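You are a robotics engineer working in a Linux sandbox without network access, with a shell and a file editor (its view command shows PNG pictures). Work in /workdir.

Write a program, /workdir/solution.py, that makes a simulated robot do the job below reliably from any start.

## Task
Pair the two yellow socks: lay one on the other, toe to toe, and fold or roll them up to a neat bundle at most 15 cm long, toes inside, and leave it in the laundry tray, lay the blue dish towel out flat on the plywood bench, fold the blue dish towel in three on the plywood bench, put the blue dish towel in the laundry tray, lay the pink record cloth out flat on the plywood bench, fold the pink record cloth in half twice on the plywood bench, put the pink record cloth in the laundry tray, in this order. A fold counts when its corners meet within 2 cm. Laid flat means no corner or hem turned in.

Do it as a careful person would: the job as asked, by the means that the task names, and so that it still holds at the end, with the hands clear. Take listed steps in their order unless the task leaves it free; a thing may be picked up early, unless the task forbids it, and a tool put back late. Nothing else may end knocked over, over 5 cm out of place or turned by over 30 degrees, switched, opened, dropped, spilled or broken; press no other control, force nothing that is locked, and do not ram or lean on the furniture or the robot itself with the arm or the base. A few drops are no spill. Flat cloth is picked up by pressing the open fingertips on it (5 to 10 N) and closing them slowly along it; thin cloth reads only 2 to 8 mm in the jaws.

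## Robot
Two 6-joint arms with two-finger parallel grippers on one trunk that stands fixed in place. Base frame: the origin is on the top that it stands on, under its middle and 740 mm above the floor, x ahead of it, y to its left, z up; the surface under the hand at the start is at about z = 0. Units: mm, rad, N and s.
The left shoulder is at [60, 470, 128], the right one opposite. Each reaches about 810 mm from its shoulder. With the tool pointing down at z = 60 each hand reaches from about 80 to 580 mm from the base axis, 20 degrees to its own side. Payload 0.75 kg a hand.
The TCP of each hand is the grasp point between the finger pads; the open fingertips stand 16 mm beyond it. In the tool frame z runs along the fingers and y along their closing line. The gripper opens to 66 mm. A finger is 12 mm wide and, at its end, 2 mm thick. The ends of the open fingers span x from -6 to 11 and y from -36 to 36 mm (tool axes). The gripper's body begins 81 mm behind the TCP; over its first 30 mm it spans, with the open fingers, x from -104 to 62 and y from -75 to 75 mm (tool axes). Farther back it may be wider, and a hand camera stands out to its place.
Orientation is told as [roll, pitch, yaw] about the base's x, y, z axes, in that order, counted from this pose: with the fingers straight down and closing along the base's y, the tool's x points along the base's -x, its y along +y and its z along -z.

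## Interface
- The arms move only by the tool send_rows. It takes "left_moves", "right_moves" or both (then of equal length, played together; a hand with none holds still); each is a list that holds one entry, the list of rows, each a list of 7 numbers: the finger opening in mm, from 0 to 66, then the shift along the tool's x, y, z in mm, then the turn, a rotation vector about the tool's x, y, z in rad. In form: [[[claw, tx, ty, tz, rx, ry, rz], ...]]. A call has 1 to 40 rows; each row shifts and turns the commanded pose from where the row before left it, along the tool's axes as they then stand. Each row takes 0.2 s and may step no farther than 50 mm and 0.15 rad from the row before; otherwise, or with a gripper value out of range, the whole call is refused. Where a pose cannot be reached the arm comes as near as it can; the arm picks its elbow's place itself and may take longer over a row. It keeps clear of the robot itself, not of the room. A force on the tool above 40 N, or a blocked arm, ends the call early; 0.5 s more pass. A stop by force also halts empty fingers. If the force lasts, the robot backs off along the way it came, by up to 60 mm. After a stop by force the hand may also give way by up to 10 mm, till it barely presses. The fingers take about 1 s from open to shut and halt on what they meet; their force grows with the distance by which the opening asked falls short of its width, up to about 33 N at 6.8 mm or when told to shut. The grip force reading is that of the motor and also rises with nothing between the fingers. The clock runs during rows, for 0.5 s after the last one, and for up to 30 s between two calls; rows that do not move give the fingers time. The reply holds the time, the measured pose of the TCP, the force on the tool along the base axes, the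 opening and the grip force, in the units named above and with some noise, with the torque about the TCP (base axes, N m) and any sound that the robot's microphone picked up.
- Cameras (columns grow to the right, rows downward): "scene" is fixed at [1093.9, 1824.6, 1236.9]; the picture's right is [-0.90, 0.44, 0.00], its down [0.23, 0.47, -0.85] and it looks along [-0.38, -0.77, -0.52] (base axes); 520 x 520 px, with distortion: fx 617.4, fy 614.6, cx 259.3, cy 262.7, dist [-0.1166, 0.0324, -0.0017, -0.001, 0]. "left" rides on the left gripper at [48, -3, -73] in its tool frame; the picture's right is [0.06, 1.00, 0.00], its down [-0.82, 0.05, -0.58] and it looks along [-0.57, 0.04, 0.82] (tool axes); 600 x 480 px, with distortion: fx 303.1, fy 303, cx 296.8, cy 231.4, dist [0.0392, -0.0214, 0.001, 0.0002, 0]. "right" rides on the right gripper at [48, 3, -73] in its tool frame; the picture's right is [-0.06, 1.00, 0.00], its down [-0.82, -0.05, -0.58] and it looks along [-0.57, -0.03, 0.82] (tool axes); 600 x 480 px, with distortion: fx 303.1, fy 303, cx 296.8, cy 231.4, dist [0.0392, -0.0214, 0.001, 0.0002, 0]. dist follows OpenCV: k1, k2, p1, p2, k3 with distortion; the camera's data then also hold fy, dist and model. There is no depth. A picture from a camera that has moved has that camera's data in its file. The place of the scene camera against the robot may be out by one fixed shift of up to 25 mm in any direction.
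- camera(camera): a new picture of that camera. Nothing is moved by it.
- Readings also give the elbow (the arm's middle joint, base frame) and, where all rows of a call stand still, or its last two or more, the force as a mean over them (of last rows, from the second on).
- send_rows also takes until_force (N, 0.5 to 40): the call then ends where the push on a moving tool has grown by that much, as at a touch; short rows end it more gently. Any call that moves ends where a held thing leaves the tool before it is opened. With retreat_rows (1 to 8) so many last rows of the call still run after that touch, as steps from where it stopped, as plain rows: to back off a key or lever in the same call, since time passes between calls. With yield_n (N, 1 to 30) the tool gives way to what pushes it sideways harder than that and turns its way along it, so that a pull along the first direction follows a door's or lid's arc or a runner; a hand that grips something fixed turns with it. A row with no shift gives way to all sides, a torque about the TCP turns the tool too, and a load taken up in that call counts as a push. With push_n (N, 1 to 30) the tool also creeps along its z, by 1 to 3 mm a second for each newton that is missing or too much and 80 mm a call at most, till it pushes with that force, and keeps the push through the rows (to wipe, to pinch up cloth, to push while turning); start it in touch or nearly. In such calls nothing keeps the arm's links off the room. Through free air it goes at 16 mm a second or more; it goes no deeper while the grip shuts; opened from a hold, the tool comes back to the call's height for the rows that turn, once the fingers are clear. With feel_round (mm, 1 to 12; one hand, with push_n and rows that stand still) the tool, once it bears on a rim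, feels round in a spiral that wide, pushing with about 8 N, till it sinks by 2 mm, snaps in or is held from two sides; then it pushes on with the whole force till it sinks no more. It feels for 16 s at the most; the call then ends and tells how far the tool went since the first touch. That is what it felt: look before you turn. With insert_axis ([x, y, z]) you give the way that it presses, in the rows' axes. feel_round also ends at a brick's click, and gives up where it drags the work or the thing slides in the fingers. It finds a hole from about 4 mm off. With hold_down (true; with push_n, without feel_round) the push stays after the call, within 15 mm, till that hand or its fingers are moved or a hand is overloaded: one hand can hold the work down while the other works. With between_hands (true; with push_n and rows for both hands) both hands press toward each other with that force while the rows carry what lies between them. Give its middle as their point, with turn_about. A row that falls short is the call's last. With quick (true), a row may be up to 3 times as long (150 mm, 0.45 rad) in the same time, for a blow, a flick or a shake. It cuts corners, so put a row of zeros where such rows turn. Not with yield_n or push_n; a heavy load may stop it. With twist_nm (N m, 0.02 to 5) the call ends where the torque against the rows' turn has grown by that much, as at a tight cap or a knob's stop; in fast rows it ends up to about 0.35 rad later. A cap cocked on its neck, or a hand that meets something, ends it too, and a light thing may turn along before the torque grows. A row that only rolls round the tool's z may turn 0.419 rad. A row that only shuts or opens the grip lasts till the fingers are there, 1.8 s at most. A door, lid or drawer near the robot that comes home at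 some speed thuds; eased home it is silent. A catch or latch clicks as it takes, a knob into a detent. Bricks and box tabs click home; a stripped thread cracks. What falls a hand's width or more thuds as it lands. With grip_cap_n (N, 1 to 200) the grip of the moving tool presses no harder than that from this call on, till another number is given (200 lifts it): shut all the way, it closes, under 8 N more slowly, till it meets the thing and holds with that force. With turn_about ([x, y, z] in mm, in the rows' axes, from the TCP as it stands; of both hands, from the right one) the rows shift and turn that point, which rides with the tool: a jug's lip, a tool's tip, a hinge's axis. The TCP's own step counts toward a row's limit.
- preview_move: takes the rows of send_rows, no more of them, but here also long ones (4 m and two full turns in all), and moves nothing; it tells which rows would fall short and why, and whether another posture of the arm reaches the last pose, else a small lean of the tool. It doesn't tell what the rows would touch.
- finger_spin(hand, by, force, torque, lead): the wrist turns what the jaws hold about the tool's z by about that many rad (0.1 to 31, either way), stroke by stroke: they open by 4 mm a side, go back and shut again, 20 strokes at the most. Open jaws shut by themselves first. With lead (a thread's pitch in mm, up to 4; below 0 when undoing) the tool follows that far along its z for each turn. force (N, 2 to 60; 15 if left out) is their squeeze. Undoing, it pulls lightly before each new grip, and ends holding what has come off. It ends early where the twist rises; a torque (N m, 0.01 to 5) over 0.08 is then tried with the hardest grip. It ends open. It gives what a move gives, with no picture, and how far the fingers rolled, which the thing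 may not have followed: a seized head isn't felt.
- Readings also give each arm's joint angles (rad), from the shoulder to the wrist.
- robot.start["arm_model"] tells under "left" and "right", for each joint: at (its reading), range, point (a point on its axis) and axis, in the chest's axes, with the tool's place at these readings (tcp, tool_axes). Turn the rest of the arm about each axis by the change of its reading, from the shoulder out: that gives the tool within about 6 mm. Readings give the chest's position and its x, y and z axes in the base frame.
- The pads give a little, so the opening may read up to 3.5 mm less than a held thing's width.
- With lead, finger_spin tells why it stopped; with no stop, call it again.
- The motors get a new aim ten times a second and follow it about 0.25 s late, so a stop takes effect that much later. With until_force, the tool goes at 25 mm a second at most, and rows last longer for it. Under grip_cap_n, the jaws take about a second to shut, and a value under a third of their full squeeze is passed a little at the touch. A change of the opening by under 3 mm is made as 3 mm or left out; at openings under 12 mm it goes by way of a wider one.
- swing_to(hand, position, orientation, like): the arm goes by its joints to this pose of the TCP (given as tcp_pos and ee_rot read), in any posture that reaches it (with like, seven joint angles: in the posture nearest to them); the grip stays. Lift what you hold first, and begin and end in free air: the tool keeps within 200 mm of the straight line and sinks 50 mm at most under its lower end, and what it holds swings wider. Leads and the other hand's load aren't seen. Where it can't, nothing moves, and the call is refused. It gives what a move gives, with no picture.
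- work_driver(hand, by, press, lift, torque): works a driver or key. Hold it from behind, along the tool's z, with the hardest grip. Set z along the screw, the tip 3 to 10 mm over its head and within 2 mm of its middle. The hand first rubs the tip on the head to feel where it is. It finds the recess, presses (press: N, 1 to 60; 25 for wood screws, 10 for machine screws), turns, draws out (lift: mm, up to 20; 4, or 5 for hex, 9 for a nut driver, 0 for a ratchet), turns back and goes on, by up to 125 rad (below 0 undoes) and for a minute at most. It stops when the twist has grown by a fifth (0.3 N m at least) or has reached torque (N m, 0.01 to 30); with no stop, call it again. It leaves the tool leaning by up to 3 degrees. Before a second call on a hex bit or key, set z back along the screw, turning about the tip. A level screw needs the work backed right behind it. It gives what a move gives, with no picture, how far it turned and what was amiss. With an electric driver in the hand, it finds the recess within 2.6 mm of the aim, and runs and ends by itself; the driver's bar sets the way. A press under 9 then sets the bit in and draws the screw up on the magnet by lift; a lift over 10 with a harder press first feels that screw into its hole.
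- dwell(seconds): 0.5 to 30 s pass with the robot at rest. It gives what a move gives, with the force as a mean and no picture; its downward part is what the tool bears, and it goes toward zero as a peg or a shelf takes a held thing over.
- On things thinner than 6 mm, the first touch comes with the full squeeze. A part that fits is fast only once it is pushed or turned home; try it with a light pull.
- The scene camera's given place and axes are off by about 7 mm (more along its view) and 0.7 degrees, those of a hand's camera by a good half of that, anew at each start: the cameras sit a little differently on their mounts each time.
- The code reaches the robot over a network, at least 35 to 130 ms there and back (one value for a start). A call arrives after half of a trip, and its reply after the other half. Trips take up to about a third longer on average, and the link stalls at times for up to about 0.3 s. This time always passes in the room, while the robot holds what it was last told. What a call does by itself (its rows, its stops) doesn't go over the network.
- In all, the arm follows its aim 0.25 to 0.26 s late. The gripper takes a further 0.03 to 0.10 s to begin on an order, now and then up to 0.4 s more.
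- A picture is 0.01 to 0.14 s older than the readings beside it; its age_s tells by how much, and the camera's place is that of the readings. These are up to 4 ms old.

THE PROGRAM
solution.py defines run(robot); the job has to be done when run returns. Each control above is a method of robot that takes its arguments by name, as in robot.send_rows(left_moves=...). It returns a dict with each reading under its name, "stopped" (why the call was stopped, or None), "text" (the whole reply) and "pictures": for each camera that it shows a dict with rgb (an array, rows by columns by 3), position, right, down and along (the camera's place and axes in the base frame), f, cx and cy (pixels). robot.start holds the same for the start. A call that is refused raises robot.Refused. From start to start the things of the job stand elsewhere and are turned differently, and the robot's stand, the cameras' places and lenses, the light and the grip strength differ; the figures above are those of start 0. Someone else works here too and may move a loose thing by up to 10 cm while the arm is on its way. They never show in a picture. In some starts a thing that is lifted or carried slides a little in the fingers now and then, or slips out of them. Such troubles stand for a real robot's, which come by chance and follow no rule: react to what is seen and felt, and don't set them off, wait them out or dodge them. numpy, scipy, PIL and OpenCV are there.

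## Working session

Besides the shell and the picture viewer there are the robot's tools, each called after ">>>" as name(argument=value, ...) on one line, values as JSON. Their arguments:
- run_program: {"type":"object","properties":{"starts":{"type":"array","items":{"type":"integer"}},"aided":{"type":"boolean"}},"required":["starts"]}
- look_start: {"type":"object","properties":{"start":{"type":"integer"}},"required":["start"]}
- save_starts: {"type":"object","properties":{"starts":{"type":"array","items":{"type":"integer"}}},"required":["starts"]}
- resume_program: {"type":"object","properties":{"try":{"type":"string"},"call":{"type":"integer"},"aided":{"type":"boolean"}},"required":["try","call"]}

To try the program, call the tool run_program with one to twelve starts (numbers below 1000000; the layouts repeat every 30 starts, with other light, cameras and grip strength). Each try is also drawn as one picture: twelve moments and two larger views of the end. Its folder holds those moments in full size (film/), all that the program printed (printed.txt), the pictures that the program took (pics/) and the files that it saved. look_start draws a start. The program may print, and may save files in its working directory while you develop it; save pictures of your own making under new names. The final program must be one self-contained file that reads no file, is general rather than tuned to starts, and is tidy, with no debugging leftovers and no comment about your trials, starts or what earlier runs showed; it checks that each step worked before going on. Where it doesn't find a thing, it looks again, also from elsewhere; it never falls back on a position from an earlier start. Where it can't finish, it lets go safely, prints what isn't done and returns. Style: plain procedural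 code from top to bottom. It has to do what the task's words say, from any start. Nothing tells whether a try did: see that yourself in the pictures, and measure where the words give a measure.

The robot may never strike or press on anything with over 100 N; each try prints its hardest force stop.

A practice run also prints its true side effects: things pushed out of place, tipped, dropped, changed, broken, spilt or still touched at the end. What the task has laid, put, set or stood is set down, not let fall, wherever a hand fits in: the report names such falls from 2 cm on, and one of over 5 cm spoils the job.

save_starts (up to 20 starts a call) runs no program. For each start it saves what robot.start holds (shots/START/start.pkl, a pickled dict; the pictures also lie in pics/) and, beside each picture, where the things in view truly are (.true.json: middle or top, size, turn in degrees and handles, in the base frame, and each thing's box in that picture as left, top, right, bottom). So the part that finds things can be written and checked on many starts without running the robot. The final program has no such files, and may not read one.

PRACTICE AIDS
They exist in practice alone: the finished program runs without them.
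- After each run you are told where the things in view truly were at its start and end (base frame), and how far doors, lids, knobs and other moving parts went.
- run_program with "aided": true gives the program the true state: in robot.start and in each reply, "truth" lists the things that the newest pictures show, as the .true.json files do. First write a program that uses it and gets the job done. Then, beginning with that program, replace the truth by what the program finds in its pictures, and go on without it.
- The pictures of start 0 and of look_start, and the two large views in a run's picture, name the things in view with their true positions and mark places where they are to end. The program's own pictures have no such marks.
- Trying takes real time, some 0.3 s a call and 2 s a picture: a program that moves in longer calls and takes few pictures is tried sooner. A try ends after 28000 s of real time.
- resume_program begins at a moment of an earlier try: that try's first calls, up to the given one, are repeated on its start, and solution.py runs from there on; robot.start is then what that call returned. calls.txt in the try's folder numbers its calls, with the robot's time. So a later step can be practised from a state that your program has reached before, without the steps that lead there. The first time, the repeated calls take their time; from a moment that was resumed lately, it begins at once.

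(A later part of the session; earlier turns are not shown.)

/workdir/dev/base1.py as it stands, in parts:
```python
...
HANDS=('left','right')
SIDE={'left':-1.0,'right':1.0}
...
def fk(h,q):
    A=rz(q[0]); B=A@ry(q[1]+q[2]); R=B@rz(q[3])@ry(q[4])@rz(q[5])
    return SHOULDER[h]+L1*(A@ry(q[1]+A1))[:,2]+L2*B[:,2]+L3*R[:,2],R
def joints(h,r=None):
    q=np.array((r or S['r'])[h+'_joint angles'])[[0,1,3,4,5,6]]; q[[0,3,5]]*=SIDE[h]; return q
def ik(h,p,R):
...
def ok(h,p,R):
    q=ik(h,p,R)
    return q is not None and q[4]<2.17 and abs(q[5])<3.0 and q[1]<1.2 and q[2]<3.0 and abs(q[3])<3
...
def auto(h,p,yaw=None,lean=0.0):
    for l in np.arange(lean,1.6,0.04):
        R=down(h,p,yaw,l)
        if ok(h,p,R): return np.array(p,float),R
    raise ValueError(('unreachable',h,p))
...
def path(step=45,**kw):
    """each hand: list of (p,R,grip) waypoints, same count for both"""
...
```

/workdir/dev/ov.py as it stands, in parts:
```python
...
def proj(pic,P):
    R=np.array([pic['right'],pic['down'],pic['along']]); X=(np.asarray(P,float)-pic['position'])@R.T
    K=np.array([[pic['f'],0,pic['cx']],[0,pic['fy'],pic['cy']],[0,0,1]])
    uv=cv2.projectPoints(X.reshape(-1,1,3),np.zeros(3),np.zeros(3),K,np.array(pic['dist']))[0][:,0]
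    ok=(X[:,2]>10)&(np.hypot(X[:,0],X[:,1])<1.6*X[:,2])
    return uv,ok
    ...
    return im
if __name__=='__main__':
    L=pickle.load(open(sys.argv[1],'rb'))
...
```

View /workdir/pics/v.png

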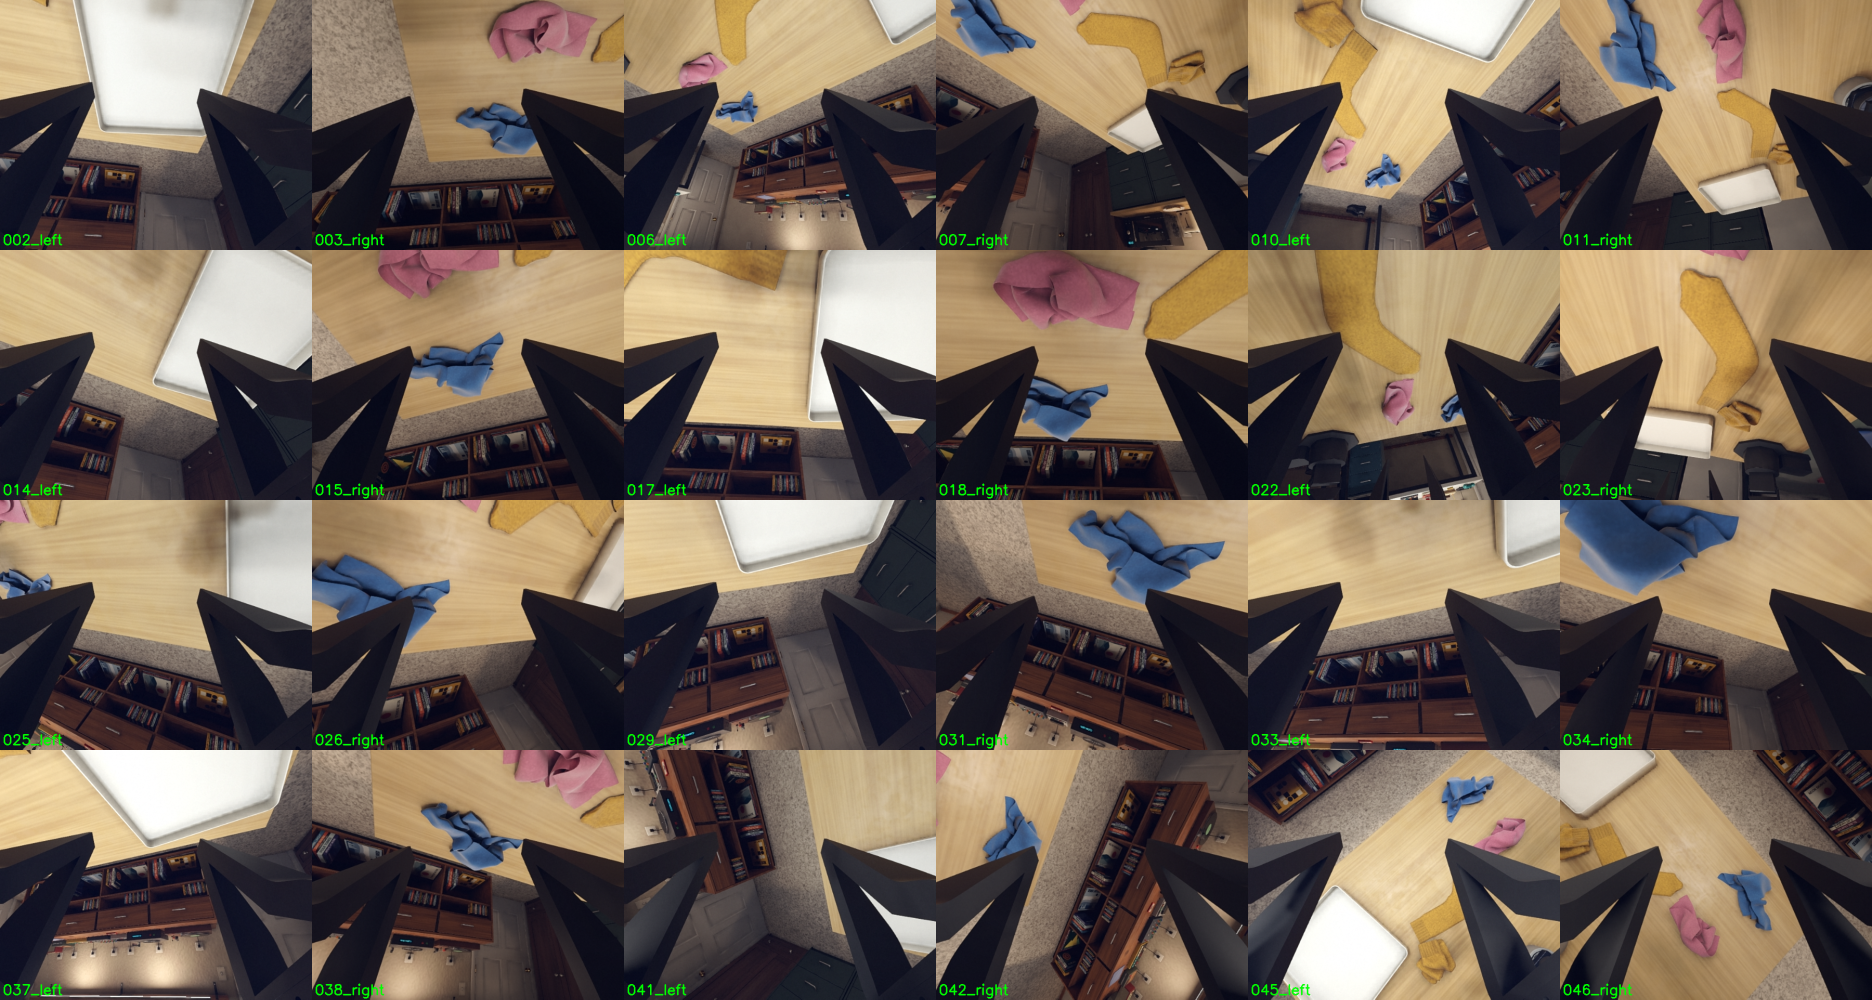

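```bash
cd /workdir; cat > dev/ba.py <<'E'
import sys,pickle,time
exec(open('/workdir/dev/base1.py').read())
from scipy.optimize import least_squares
def K(p): return np.array([[p['f'],0,p['cx']],[0,p['fy'],p['cy']],[0,0,1]])
def rays(p,uv):
    x=cv2.undistortPoints(np.asarray(uv,np.float64).reshape(-1,1,2),K(p),np.array(p['dist']))[:,0]
    x=np.c_[x,np.ones(len(x))]; return x/np.linalg.norm(x,axis=1)[:,None]
def fmask():
    m=np.full((480,600),255,np.uint8)
    cv2.fillPoly(m,[np.array([[0,215],[195,155],[207,210],[95,480],[0,480]]),np.array([[600,215],[385,155],[372,210],[470,480],[600,480]])],0)
    return m
def prep(L):
    sift=cv2.SIFT_create(1200,contrastThreshold=0.02); m=fmask()
    for l in L:
        p=l['pic']; g=cv2.cvtColor(p['rgb'],cv2.COLOR_RGB2GRAY); g=(255*(g/255.)**0.6).astype(np.uint8)
        k,d=sift.detectAndCompute(cv2.GaussianBlur(g,(0,0),0.6),m); l['uv']=np.array([x.pt for x in k]); l['ray']=rays(p,l['uv']); l['des']=np.sqrt(d/d.sum(1)[:,None])
        l['q']=joints(l['h'],l['r']); P,R=fk(l['h'],l['q'])
        l['mR']=R.T@np.array([p['right'],p['down'],p['along']]).T; l['mp']=R.T@(np.array(p['position'])-P)
def campose(l,dq,mount):
    P,R=fk(l['h'],l['q']+dq)
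    return P+R@(l['mp']+mount[:3]),R@Rot.from_rotvec(mount[3:]).as_matrix()@l['mR']
def epi(A,B,a,b):
    da=a@A[1].T; db=b@B[1].T; t=B[0]-A[0]; t=t/np.linalg.norm(t)
    na=np.cross(t,da); nb=np.cross(t,db)
    return (na*db).sum(1)/np.sqrt((na*na).sum(1)+(nb*nb).sum(1)+1e-9)*303
def match(L):
    M=[]
    for i,a in enumerate(L):
        for j in range(i):
            b=L[j]; s=a['des']@b['des'].T; k=s.argmax(1); b1=s.max(1); s2=s.copy(); s2[np.arange(len(k)),k]=0
            g=((1-b1)<0.6*(1-s2.max(1)))&(s.argmax(0)[k]==np.arange(len(k)))
            ia=np.where(g)[0]; ib=k[g]
            if len(ia)<5: continue
            z=np.zeros(6); e=epi(campose(a,z,z),campose(b,z,z),a['ray'][ia],b['ray'][ib]); g=abs(e)<35
            if g.sum()>=5: 
                sel=np.random.permutation(np.where(g)[0])[:40]; M.append((i,j,a['ray'][ia[sel]],b['ray'][ib[sel]]))
    return M
def project(l,C,P):
    X=(P-C[0])@C[1]; ok=(X[:,2]>10)&(np.hypot(X[:,0],X[:,1])<1.4*X[:,2])
    return cv2.projectPoints(X.reshape(-1,1,3),np.zeros(3),np.zeros(3),K(l['pic']),np.array(l['pic']['dist']))[0][:,0],ok
def edges(l,C,lines,w):
    rgb=cv2.GaussianBlur(l['pic']['rgb'].astype(np.float32),(0,0),1.0); f=rgb[...,0]+rgb[...,1]-2*rgb[...,2]; m=fmask(); out=[]
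    for a,b,n in lines:
        P=np.linspace(a,b,50); u,ok=project(l,C,P); u2,_=project(l,C,P+n); t,_=project(l,C,P+(b-a)*1e-3); t=t-u; t/=np.linalg.norm(t,axis=1)[:,None]+1e-9
        nn=np.c_[t[:,1],-t[:,0]]; nn*=np.sign(((u2-u)*nn).sum(1))[:,None]
        s=np.arange(-w-3,w+3.01,0.5); U=(u[:,None]+nn[:,None]*s[None,:,None]).astype(np.float32)
        U[~ok]=-99
        v=cv2.remap(f,U[...,0],U[...,1],1); mm=cv2.remap(m,U[...,0],U[...,1],0).min(1)>0
        g=v[:,:-6]-v[:,6:]; k=g.argmax(1); ok&=mm&(g.max(1)>45)&(k>0)&(k<g.shape[1]-1)
        if ok.sum()>2: out.append((a,b,rays(l['pic'],U[np.arange(50),k+3][ok])))
    return out
def solve(L,M,free,bench,x0=None):
    c=np.array(bench['top']); x1,x0_,y0,y1=c[0]+395,c[0]-395,c[1]-595,c[1]+595
    V=lambda *a:np.array(a,float)
    lines=[(V(x1,y0,0),V(x1,y1,0),V(1,0,0)),(V(x0_,y0,0),V(x1,y0,0),V(0,-1,0)),(V(x0_,y1,0),V(x1,y1,0),V(0,1,0))]
    N=len(L); n=24+(6*N if free else 0); x=np.zeros(n)
    if x0 is not None: x[:len(x0)]=x0
    sig=np.r_[np.tile([.05]*6+[4]*3+[.007]*3,2),np.full(n-24,free or 1)]
    def poses(x):
        return [campose(l,x[o:o+6]+(x[24+6*i:30+6*i] if free else 0),x[o+6:o+12]) for i,l in enumerate(L) for o in [12*(l['h']=='right')]]
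    for it in range(14):
        C=poses(x); sc=max(0.8,10*0.65**it) if x0 is None else 1.0
        E=[(i,*e) for i,l in enumerate(L) for e in edges(l,C[i],lines,max(5,int(3*sc)))] if it>2 or x0 is not None else []
        D=[]
        for k in range(12):
            d=np.zeros(n); d[[k,12+k]]=1e-5; D.append(poses(x+d))
        def er(Ci,a,b,r):
            nrm=np.cross(a-Ci[0],b-Ci[0]); return r@Ci[1].T@nrm/np.linalg.norm(nrm)*303
        H=np.diag(1/sig**2); g=x/sig**2; R1=[];R2=[]
        def add(r,blocks):
            nonlocal H,g
            J=np.zeros((len(r),n))
            for i,Ji in blocks:
                o=12*(L[i]['h']=='right'); J[:,o:o+12]+=Ji
                if free: J[:,24+6*i:30+6*i]+=Ji[:,:6]
            w=1/(1+(r/sc)**2)**2/sc**2; H+=J.T@(J*w[:,None]); g+=J.T@(w*r)
        for i,j,a,b in M:
            r=epi(C[i],C[j],a,b); R1.append(r)
            add(r,[(i,np.array([epi(d[i],C[j],a,b)-r for d in D]).T/1e-5),(j,np.array([epi(C[i],d[j],a,b)-r for d in D]).T/1e-5)])
        for i,a,b,ry_ in E:
            r=er(C[i],a,b,ry_); R2.append(r); add(r,[(i,np.array([er(d[i],a,b,ry_)-r for d in D]).T/1e-5)])
        x=x-np.linalg.solve(H,g)
    print('  med epi',np.median(abs(np.concatenate(R1))).round(2),len(np.concatenate(R1)),'edge',np.median(abs(np.concatenate(R2))).round(2))
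    return x
if __name__=='__main__':
  for s in sys.argv[1:]:
    L=pickle.load(open(f'runs/006_start{s}/log.pkl','rb')); prep(L); M=match(L)
    bench=[t for l in L for t in l['truth'] if 'bench' in t['name']][0]
    x=solve(L,M,0,bench)
    for o in (0,12): print(s,np.degrees(x[o:o+6]).round(2),x[o+6:o+9].round(1),np.degrees(x[o+9:o+12]).round(2))
    y=solve(L,M,0.01,bench,x)
    for o in (0,12): print(s,np.degrees(y[o:o+6]).round(2),y[o+6:o+9].round(1),np.degrees(y[o+9:o+12]).round(2))
    pickle.dump((x,y,[l['q'] for l in L]),open(f'dev/ba{s}.pkl','wb'))
    if len(sys.argv)==2: print(np.degrees(np.c_[y[24:].reshape(-1,6)[0::2],y[24:].reshape(-1,6)[1::2]]).round(1))
E
time python3 dev/ba.py 9
```

```text
  med epi 0.21 7886 edge 1.21
9 [-0.8   0.23 -0.24 -0.25 -1.75 -6.31] [1.9 6.  0.3] [-0.16 -0.34 -0.18]
9 [-1.8  -0.07  0.27  2.29  1.38 -1.6 ] [ 0.3 -1.4  3.9] [-0.61 -0.14 -0.03]
  med epi 0.18 7886 edge 0.02
9 [-1.01 -1.25  1.24  0.26 -1.62 -7.29] [-1.4  5.9  0.7] [ 0.06 -0.18 -0.2 ]
9 [-1.42  0.99 -0.94  2.83  1.46 -2.03] [-0.3 -0.6  2.7] [-0.34 -0.06 -0.03]
[[ 0.1  0.2 -0.4 -0.1  0.1  0.2  0.2  0.1  0.1  0.1 -0.1  0.2]
 [-0.2  0.1 -0.1  0.1 -0.1 -0.  -0.7 -0.1  0.1  0.4 -0.1 -0.3]
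 [ 0.  -0.2  0.  -0.2 -0.1  0.1 -0.1  0.2  0.1  0.  -0.  -0. ]
 [ 0.1  0.4  0.1 -0.3 -0.4 -0.   0.1 -0.1 -0.2 -0.2  0.1  0. ]
 [ 0.2  0.1 -0.4 -0.3  0.3  0.1 -0.  -0.4  0.4 -0.2 -0.2 -0.2]
 [-0.1  0.1 -0.4 -0.1  0.1 -0.2 -0.1 -0.   0.1 -0.1  0.1 -0.3]
 [ 0.1 -0.3  0.3 -0.1 -0.4 -0.   0.4  0.1 -0.3 -0.   0.3  0.4]
 [ 0.  -0.   0.4 -0.1  0.1 -0.1  0.1 -0.1 -0.2  0.   0.  -0.1]
 [-0.3 -0.1  0.5  0.2 -0.3 -0.7  0.1 -0.2 -0.3  0.1  0.5 -0.1]
 [ 0.  -0.2 -0.4  0.3  0.4 -0.2  0.2  0.4  0.3  0.3 -0.5 -0.1]
 [-0.1 -0.2  0.2  0.4  0.3  0.2 -0.   0.1 -0.1 -0.  -0.2  0.2]
 [ 0.1 -0.1  0.2  0.   0.   0.4 -0.1  0.1 -0.  -0.2  0.   0.1]]
real	0m21.271s
user	0m26.676s
sys	0m0.499s
```

```bash
cd /workdir; (OMP_NUM_THREADS=1 python3 dev/ba.py 1 5 7 > /tmp/a.txt & OMP_NUM_THREADS=1 python3 dev/ba.py 10 3 > /tmp/b.txt; wait); cat /tmp/a.txt /tmp/b.txt; python3 - <<'E'
import pickle,numpy as np
np.set_printoptions(precision=1,suppress=True,linewidth=160)
A=[]
for s in (1,5,7,9,10,3):
    x,y,q=pickle.load(open(f'/workdir/dev/ba{s}.pkl','rb')); r=np.degrees(y[24:].reshape(-1,2,6)); A+= [r[:,0]*[-1,1,1,-1,1,-1],r[:,1]]
A=np.array(A); print(A.mean(0)); print(A.std((0,1)), (A[...,1]+A[...,2]+A[...,4]).std())
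E
```

```text
  med epi 0.27 7980 edge 1.79
1 [-0.61 -0.08  0.04 -0.03 -2.38 -2.1 ] [ 2.5 -1.8 -0.7] [ 0.18 -0.33 -0.  ]
1 [-0.58 -0.25  0.03 -0.05  0.83 -1.  ] [-3.  -1.   6.6] [ 0.14  0.04 -0.02]
  med epi 0.21 7980 edge 0.02
1 [-0.91 -1.53  1.91  0.13 -2.63 -2.95] [0.6 0.2 2.1] [ 0.31 -0.22 -0.06]
1 [-0.08  0.34 -0.2   0.2   0.64 -1.07] [-4.2 -0.6  4.5] [ 0.2   0.15 -0.02]
  med epi 0.37 7048 edge 1.28
5 [-0.51  0.02 -0.1   3.56  0.86 -0.72] [-5.4 -6.2  4.4] [ 0.03 -0.35  0.04]
5 [-0.05  0.27  0.05  2.07 -2.65 -1.62] [ 4.2  2.  -4.7] [-0.35 -0.07 -0.07]
  med epi 0.25 7048 edge 0.02
5 [-1.08  0.93 -0.61  3.44  0.47 -0.67] [-5.2 -6.1  2.4] [-0.11 -0.22  0.04]
5 [-0.07 -0.68  0.67  2.11 -2.13 -1.03] [ 3.9  1.6 -1.4] [-0.28 -0.12 -0.03]
  med epi 0.45 7601 edge 0.48
7 [-0.04  1.13 -1.05  1.34  1.85 -0.73] [-0.3  2.6 -0.3] [-0.13  0.04 -0.04]
7 [ 0.24  0.44 -0.32  0.17 -0.2   0.14] [-2.5  0.4 -0.2] [-0.45  0.03 -0.01]
  med epi 0.23 7601 edge 0.02
7 [-0.17  0.56 -0.52  1.35  1.66 -0.65] [-4.9  1.9  5.2] [-0.16  0.06 -0.03]
7 [ 0.48  0.17 -0.31  0.23 -0.09  0.41] [-2.9  0.7  2. ] [-0.34  0.01 -0.  ]
  med epi 0.4 7215 edge 0.43
10 [ 0.06 -0.05  0.42  0.51  1.34 -1.45] [ 3.  -5.   1.6] [-0.05 -0.11  0.03]
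10 [-0.46 -0.1  -0.13  2.37  0.44  2.5 ] [ 0.9 -1.9 -4.3] [ 0.06 -0.31  0.05]
  med epi 0.23 7215 edge 0.02
10 [-0.    0.6  -0.34  0.28  1.49 -1.33] [ 0.9 -5.1  4.4] [-0.17 -0.07  0.02]
10 [-0.7  -0.36  0.08  2.54  0.49  2.44] [-1.  -1.8 -2.7] [ 0.12 -0.18  0.06]
  med epi 0.26 7574 edge 0.42
3 [ 0.53  0.39 -0.33 -1.15  1.   -0.07] [ 2.6 -0.   4.1] [ 0.4   0.08 -0.02]
3 [ 0.49  0.2  -0.14 -0.85 -0.01 -1.28] [-1.1  2.7  3.2] [-0.    0.57 -0.04]
  med epi 0.22 7574 edge 0.02
3 [ 0.36  0.4  -0.11 -1.26  0.69 -0.19] [ 1.8 -0.   3.3] [ 0.31  0.12 -0.01]
3 [ 0.8   0.25 -0.13 -1.01  0.01 -0.92] [-2.4  2.7  3.5] [-0.02  0.53 -0.04]
[[ 0.1  0.   0.   0.  -0.1  0.1]
 [-0.3  0.  -0.   0.2 -0.1 -0.1]
 [-0.1 -0.   0.1  0.2 -0.1  0.1]
 [-0.   0.   0.   0.1 -0.1  0. ]
 [-0.   0.1 -0.4  0.1  0.2 -0.1]
 [ 0.   0.  -0.1 -0.  -0.  -0.1]
 [ 0.1 -0.1  0.1 -0.1 -0.1 -0. ]
 [ 0.  -0.  -0.   0.   0.1 -0.1]
 [ 0.1 -0.1  0.2 -0.2  0.   0.2]
 [ 0.2  0.1 -0.1 -0.1 -0.   0.1]
 [-0.   0.   0.1 -0.1  0.  -0. ]
 [-0.1  0.   0.1 -0.1 -0.  -0. ]]
[0.2 0.1 0.2 0.2 0.2 0.2] 0.1333278185604918
```

```bash
cd /workdir; cat > dev/tips.py <<'E'
import sys; sys.path.insert(0,'dev')
from ba import *
def tips(pics):
    g=np.array([cv2.GaussianBlur(cv2.cvtColor(p['rgb'],cv2.COLOR_RGB2GRAY),(0,0),0.7) for p in pics]); g=np.sort(g,0)[-2]
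    out=[]
    for s,x0 in ((1,140),(-1,350)):
        w=g[140:240,x0:x0+100]; t,_=cv2.threshold(w,0,255,cv2.THRESH_OTSU); y,x=np.nonzero(w<t)
        k=np.argsort(s*x-1.5*y)[-3:]; out.append([x[k].mean()+x0,y[k].mean()+140])
    return np.array(out),g
if __name__=='__main__':
  a=[]
  for s in (1,5,7,9,10,3):
    L=pickle.load(open(f'runs/006_start{s}/log.pkl','rb')); prep(L); x,y,_=pickle.load(open(f'dev/ba{s}.pkl','rb'))
    for o,h in enumerate(HANDS):
        ls=[l for l in L if l['h']==h]; t,g=tips([l['pic'] for l in ls]); l=ls[0]
        for nm,m in (('nom',np.zeros(6)),('ba',y[12*o+6:12*o+12])):
            d=rays(l['pic'],t)@(Rot.from_rotvec(m[3:]).as_matrix()@l['mR']).T; c=l['mp']+m[:3]
            P=c+d*((16-c[2])/d[:,2])[:,None]; print(s,h,nm,P[:,0].mean().round(1),P[:,1].mean().round(1),(P[1,1]-P[0,1]).round(1),(P[1,0]-P[0,0]).round(1),l['mp'].round(1) if nm=='nom' else '',end=' | ')
        print()
        im=cv2.cvtColor(g,cv2.COLOR_GRAY2BGR)
        for p in t: cv2.circle(im,tuple(int(v) for v in p),2,(0,0,255),-1)
        a.append(im)
  cv2.imwrite('pics/v.png',np.hstack(a[:3]))
E
python3 dev/tips.py
```

```text
1 left nom 6.9 2.9 67.7 -0.7 [ 47.3  -1.9 -73.4] | 1 left ba 8.0 2.5 66.2 -0.4  | 
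1 right nom 9.5 1.3 71.4 -0.2 [ 47.6   2.4 -73.8] | 1 right ba 7.5 0.5 67.8 -0.1  | 
5 left nom 12.1 5.4 70.3 0.3 [ 47.4  -3.4 -73.4] | 5 left ba 7.5 -0.7 68.6 0.2  | 
5 right nom 7.3 -3.8 65.4 0.9 [ 48.8   2.2 -74.2] | 5 right ba 10.3 -1.7 66.5 0.8  | 
7 left nom 10.1 -2.8 72.9 -0.9 [ 47.5  -3.1 -72.8] | 7 left ba 7.5 -0.6 68.6 -0.9  | 
7 right nom 11.0 -3.0 69.0 0.0 [ 48.4   1.9 -74.4] | 7 right ba 9.0 -1.6 67.4 -0.1  | 
9 left nom 10.6 -6.2 65.2 0.1 [ 48.3  -3.7 -73.3] | 9 left ba 9.2 -0.3 64.7 0.3  | 
9 right nom 7.4 -0.3 70.4 0.7 [ 49.5   2.6 -73.7] | 9 right ba 8.2 -0.2 68.3 0.5  | 
10 left nom 3.3 5.4 70.6 -0.3 [ 47.4  -2.8 -73.5] | 10 left ba 6.2 0.2 67.2 -0.4  | 
10 right nom 11.5 1.5 62.8 0.6 [ 48.2   2.2 -73.5] | 10 right ba 9.1 -0.6 64.8 0.6  | 
3 left nom 2.7 0.2 70.8 -0.9 [ 47.4  -3.3 -73.2] | 3 left ba 6.4 -0.5 68.1 -0.6  | 
3 right nom 7.7 -3.6 69.4 0.3 [ 48.    1.3 -73.2] | 3 right ba 7.9 -0.6 66.3 0.3  | 
```

View /workdir/pics/v.png

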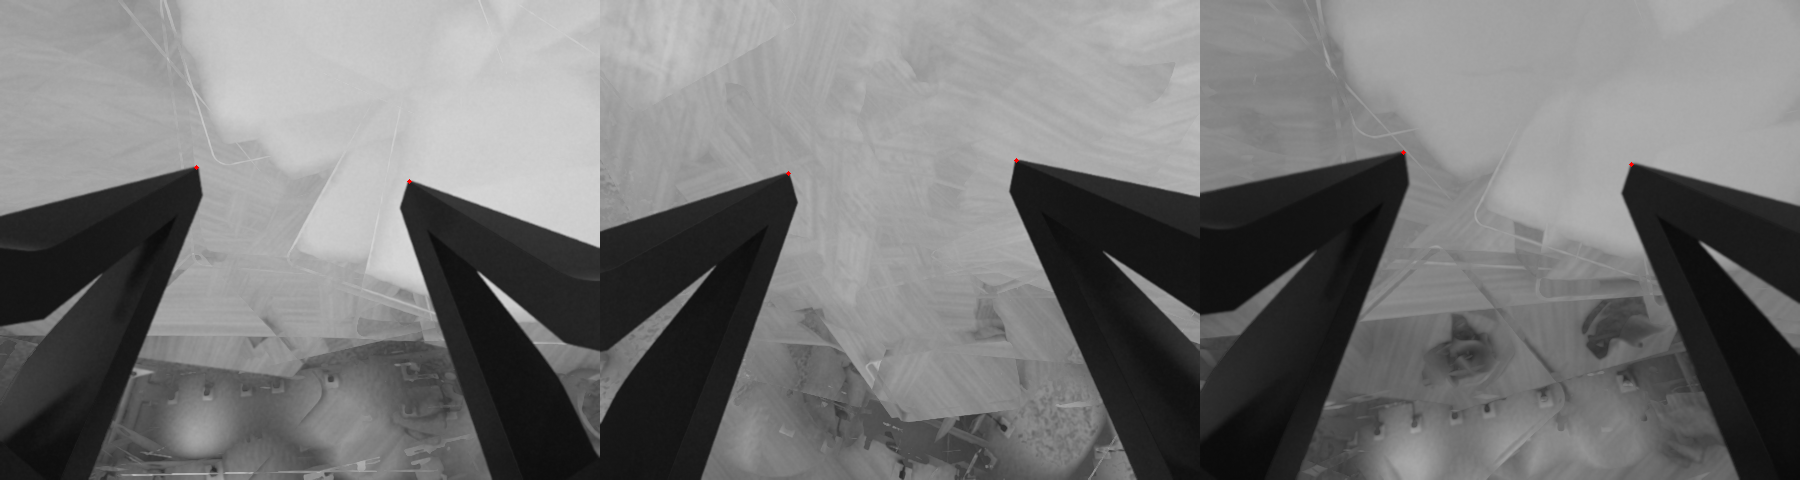

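```bash
cd /workdir; cat > dev/cal2.py <<'E'
import sys; sys.path.insert(0,'dev')
from tips import *
TIPS=np.array([[8.1,-33.5,16],[8.1,33.5,16]])
def solve2(L,M,T,bench=None,x0=None,free=0.004):
    N=len(L); n=24+6*N; x=np.zeros(n)
    if x0 is not None: x[:24]=x0[:24]
    sig=np.r_[np.tile([.012,.006,.006,.035,.03,.045]+[4]*3+[.005]*3,2),np.full(6*N,free)]
    if bench:
        c=np.array(bench['top']); x1,x0_,y0,y1=c[0]+395,c[0]-395,c[1]-595,c[1]+595
        V=lambda *a:np.array(a,float)
        lines=[(V(x1,y0,0),V(x1,y1,0),V(1,0,0)),(V(x0_,y0,0),V(x1,y0,0),V(0,-1,0)),(V(x0_,y1,0),V(x1,y1,0),V(0,1,0))]
    for it in range(12):
        sc=max(0.7,12*0.65**it) if x0 is None else 1.5
        C=[];G=[]
        for i,l in enumerate(L):
            o=12*(l['h']=='right'); v=x[o:o+12].copy(); v[:6]+=x[24+6*i:30+6*i]; c=campose(l,v[:6],v[6:]); C.append(c); g=np.zeros((6,n))
            for k in range(12):
                w=v.copy(); w[k]+=1e-5; d=campose(l,w[:6],w[6:]); D=d[1]@c[1].T
                g[:,o+k]=np.r_[d[0]-c[0],D[2,1],D[0,2],D[1,0]]/1e-5
            g[:,24+6*i:30+6*i]=g[:,o:o+6]; G.append(g)
        H=np.diag(1/sig**2); g=x/sig**2
        for i,j,a,b in M:
            da=a@C[i][1].T; db=b@C[j][1].T; t=C[j][0]-C[i][0]; ln=np.linalg.norm(t); t=t/ln
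            na=np.cross(t,da); nb=np.cross(db,t); s=np.sqrt((na*na).sum(1)+(nb*nb).sum(1)+1e-9)[:,None]/303
            c=np.cross(da,db)/s; r=c@t; dt=(c-r[:,None]*t)/ln
            J=np.c_[-dt,np.cross(da,nb)/s,dt,np.cross(db,na)/s]; w=1/(1+(r/sc)**2)**2/sc**2; GG=np.vstack([G[i],G[j]])
            H+=GG.T@(J.T@(J*w[:,None]))@GG; g+=GG.T@(J.T@(w*r))
        for o,h in enumerate(HANDS):
            l=[l for l in L if l['h']==h][0]; seen=rays(l['pic'],T[h])
            def f(m):
                d=(TIPS-l['mp']-m[:3])@Rot.from_rotvec(m[3:]).as_matrix()@l['mR']; return (d[:,:2]/d[:,2:]-seen[:,:2]/seen[:,2:]).ravel()*303/1.5
            k=slice(12*o+6,12*o+12); r=f(x[k]); J=np.array([f(x[k]+1e-5*e)-r for e in np.eye(6)]).T/1e-5
            H[k,k]+=J.T@J; g[k]+=J.T@r
        if bench:
            for i,l in enumerate(L):
                for a,b,ry_ in edges(l,C[i],lines,5):
                    d=ry_@C[i][1].T; nr=np.cross(a-C[i][0],b-C[i][0]); ln=np.linalg.norm(nr); nr/=ln; r=d@nr*303
                    J=np.c_[np.cross(d,b-a)/ln,np.cross(d,nr)]*303@G[i]; w=1/(1+(r/sc)**2)**2/sc**2
                    H+=J.T@(J*w[:,None]); g+=J.T@(w*r)
        x=x-np.linalg.solve(H,g)
    return x
def sub(L,M,idx):
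    ii=[2*i+k for i in idx for k in (0,1)]; mp={v:k for k,v in enumerate(ii)}
    return [L[i] for i in ii],[(mp[i],mp[j],a,b) for i,j,a,b in M if i in mp and j in mp]
def cmp(L,x,y):
    e=[];f=[]
    for o,h in enumerate(HANDS):
        s=-SIDE[h]
        for p in ([250,100*s,16],[450,50*s,16],[500,250*s,16],[300,-50*s,16]):
            q=ik(h,*auto(h,p)); e.append(fk(h,q+x[12*o:12*o+6])[0]-fk(h,q+y[12*o:12*o+6])[0])
    for l in L[2:6]:
        o=12*(l['h']=='right'); d=rays(l['pic'],[[300,60],[150,100],[450,100]]); P=[]
        for z in (x,y):
            c,R=campose(l,z[o:o+6],z[o+6:o+12]); dd=d@R.T; P.append(c-dd*(c[2]/dd[:,2])[:,None])
        f+=list(np.linalg.norm(P[0]-P[1],axis=1))
    e=np.array(e); return np.hypot(e[:,0],e[:,1]).max(),abs(e[:,2]).max(),np.mean(f)
if __name__=='__main__':
  R={}
  for s in (1,5,7,9,10,3):
    L=pickle.load(open(f'runs/006_start{s}/log.pkl','rb')); prep(L); M=match(L)
    T={h:tips([l['pic'] for l in L if l['h']==h])[0] for h in HANDS}
    bench=[t for l in L for t in l['truth'] if 'bench' in t['name']][0]
    x=solve2(L,M,T); y=solve2(L,M,T,bench,x); pickle.dump(y[:24],open(f'dev/ref{s}.pkl','wb'))
    R.setdefault('none',[]).append(cmp(L,x*0,y)); R.setdefault('all',[]).append(cmp(L,x,y))
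    for idx in [(0,1,2,3),(0,1,2,4,8),(0,1,2,3,4,9),(0,1,2,3,6,7),(0,1,2,3,4,6,7,9),(0,1,2,3,4,10,11)]:
        t=time.time(); z=solve2(*sub(L,M,idx),T); R.setdefault(idx,[]).append(cmp(L,z,y))
    print(s,time.time()-t)
  for k,v in R.items(): print(k,np.array(v).round(1).T.tolist())
E
OMP_NUM_THREADS=1 python3 dev/cal2.py
```

```text
1 0.3168141841888428
5 0.3173189163208008
7 0.5592808723449707
9 0.3250753879547119
10 0.2735433578491211
3 0.35556578636169434
none [[9.0, 9.3, 7.3, 8.6, 5.6, 3.1], [2.7, 1.6, 3.2, 2.1, 4.6, 6.4], [14.6, 28.2, 16.8, 27.1, 19.7, 11.4]]
all [[6.7, 6.0, 2.9, 5.6, 6.5, 3.8], [4.1, 6.3, 1.8, 2.2, 9.2, 3.4], [9.3, 7.0, 3.7, 5.4, 7.0, 4.1]]
(0, 1, 2, 3) [[7.8, 9.7, 3.8, 7.7, 2.6, 4.8], [2.7, 1.9, 1.8, 1.8, 6.4, 7.8], [11.9, 8.6, 7.4, 7.0, 10.1, 10.2]]
(0, 1, 2, 4, 8) [[8.8, 9.9, 2.9, 6.7, 4.3, 2.3], [2.5, 2.6, 4.7, 1.6, 6.3, 4.5], [10.2, 9.9, 2.6, 3.7, 8.9, 4.4]]
(0, 1, 2, 3, 4, 9) [[6.3, 10.0, 1.8, 5.9, 2.8, 2.2], [2.8, 4.1, 5.0, 2.3, 7.6, 3.5], [8.4, 5.4, 4.0, 4.0, 6.9, 6.5]]
(0, 1, 2, 3, 6, 7) [[6.2, 6.5, 3.4, 6.9, 5.5, 1.4], [2.7, 7.4, 3.4, 2.8, 7.0, 5.8], [7.6, 7.6, 5.5, 7.2, 5.9, 9.4]]
(0, 1, 2, 3, 4, 6, 7, 9) [[6.5, 7.3, 2.1, 6.0, 4.2, 0.7], [4.0, 6.4, 3.7, 3.6, 8.5, 3.6], [9.2, 7.4, 4.9, 4.1, 7.6, 5.0]]
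(0, 1, 2, 3, 4, 10, 11) [[6.5, 3.7, 3.6, 6.0, 6.7, 8.8], [4.0, 3.8, 3.1, 1.9, 9.0, 5.4], [9.6, 2.8, 3.6, 7.1, 8.3, 7.2]]
```

```bash
cd /workdir; cat > dev/views.py <<'E'
import sys; sys.path.insert(0,'dev')
from ba import *
L=pickle.load(open('runs/006_start9/log.pkl','rb'))[:2]; prep(L); l=L[1]; m=fmask()
X,Y=np.meshgrid(np.arange(130,690,20),np.arange(-270,271,20)); P=np.c_[X.ravel(),Y.ravel(),0*X.ravel()].astype(float)
def score(q):
    l['q']=q; C=campose(l,0,np.zeros(6)); u,ok=project(l,C,P); u=np.clip(u,-5,700).astype(int)
    ok&=(u[:,0]>3)&(u[:,0]<597)&(u[:,1]>3)&(u[:,1]<477); ok[ok]=m[u[ok,1],u[ok,0]]>0
    d=P-C[0]; tilt=np.arctan2(np.hypot(d[:,0],d[:,1]),-d[:,2]); g=ok.reshape(X.shape)
    return ok.mean(),(g|g[::-1]).mean(),np.degrees(tilt.mean()),np.linalg.norm(d,axis=1).mean(),C[0]
rng=np.random.default_rng(0)
for name,lo,hi in (('plain',-1.0,1.0),('side',-2.0,2.0),('flip',-3,3)):
    lo_=np.array([0,-0.7,0.3,-0.7,0.5,lo]); hi_=np.array([1.3,0.7,1.6,0.7,2.15,hi])
    def f(q):
        if fk('right',q)[0][1]>-150: return -9
        a,b,t,d,c=score(q); return a+2*b-t/60-d/1500
    best=sorted([(f(q),tuple(q)) for q in rng.uniform(lo_,hi_,(2500,6))])[::-1][:3]
    for s,q in best:
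        q=np.array(q)
        for i in range(700):
            w=np.clip(q+rng.normal(0,0.06,6),lo_,hi_); t=f(w)
            if t>s: s,q=t,w
        print(name,q.round(2),np.round(score(q)[:4],2),score(q)[4].round(0),fk('right',q)[0].round(0))
E
OMP_NUM_THREADS=1 python3 dev/views.py
```

```text
plain [ 0.67 -0.01  1.09  0.63  1.75  1.  ] [  0.87   0.99  30.92 584.81] [ 242. -192.  483.] [ 275. -153.  410.]
plain [ 1.3  -0.03  1.24 -0.7   1.81 -1.  ] [  0.82   0.99  33.   570.78] [ 241. -211.  458.] [ 271. -177.  382.]
plain [0.6  0.12 0.92 0.7  1.87 0.98] [  0.87   1.    29.8  582.21] [ 274. -194.  488.] [ 302. -154.  414.]
side [0.63 0.08 0.88 0.7  1.87 1.15] [  0.87   1.    29.15 610.46] [ 253. -194.  515.] [ 283. -156.  441.]
side [ 1.05 -0.08  1.1  -0.4   1.48 -2.  ] [  0.84   1.    27.37 607.5 ] [ 322. -200.  524.] [ 329. -162.  444.]
side [ 1.25 -0.03  0.89 -0.56  1.7  -1.99] [  0.86   1.    26.49 646.67] [ 266. -186.  563.] [ 276. -153.  481.]
flip [ 0.81 -0.06  1.09 -0.07  1.29 -2.56] [  0.85   1.    26.18 607.46] [ 374. -193.  531.] [ 376. -156.  450.]
flip [ 1.05 -0.27  1.49 -0.4   1.07 -2.19] [  0.84   1.    28.6  579.9 ] [ 309. -192.  493.] [ 322. -152.  414.]
flip [ 0.89 -0.03  0.84 -0.36  1.39 -2.54] [  0.88   1.    24.65 682.81] [ 354. -216.  607.] [ 379. -185.  528.]
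```

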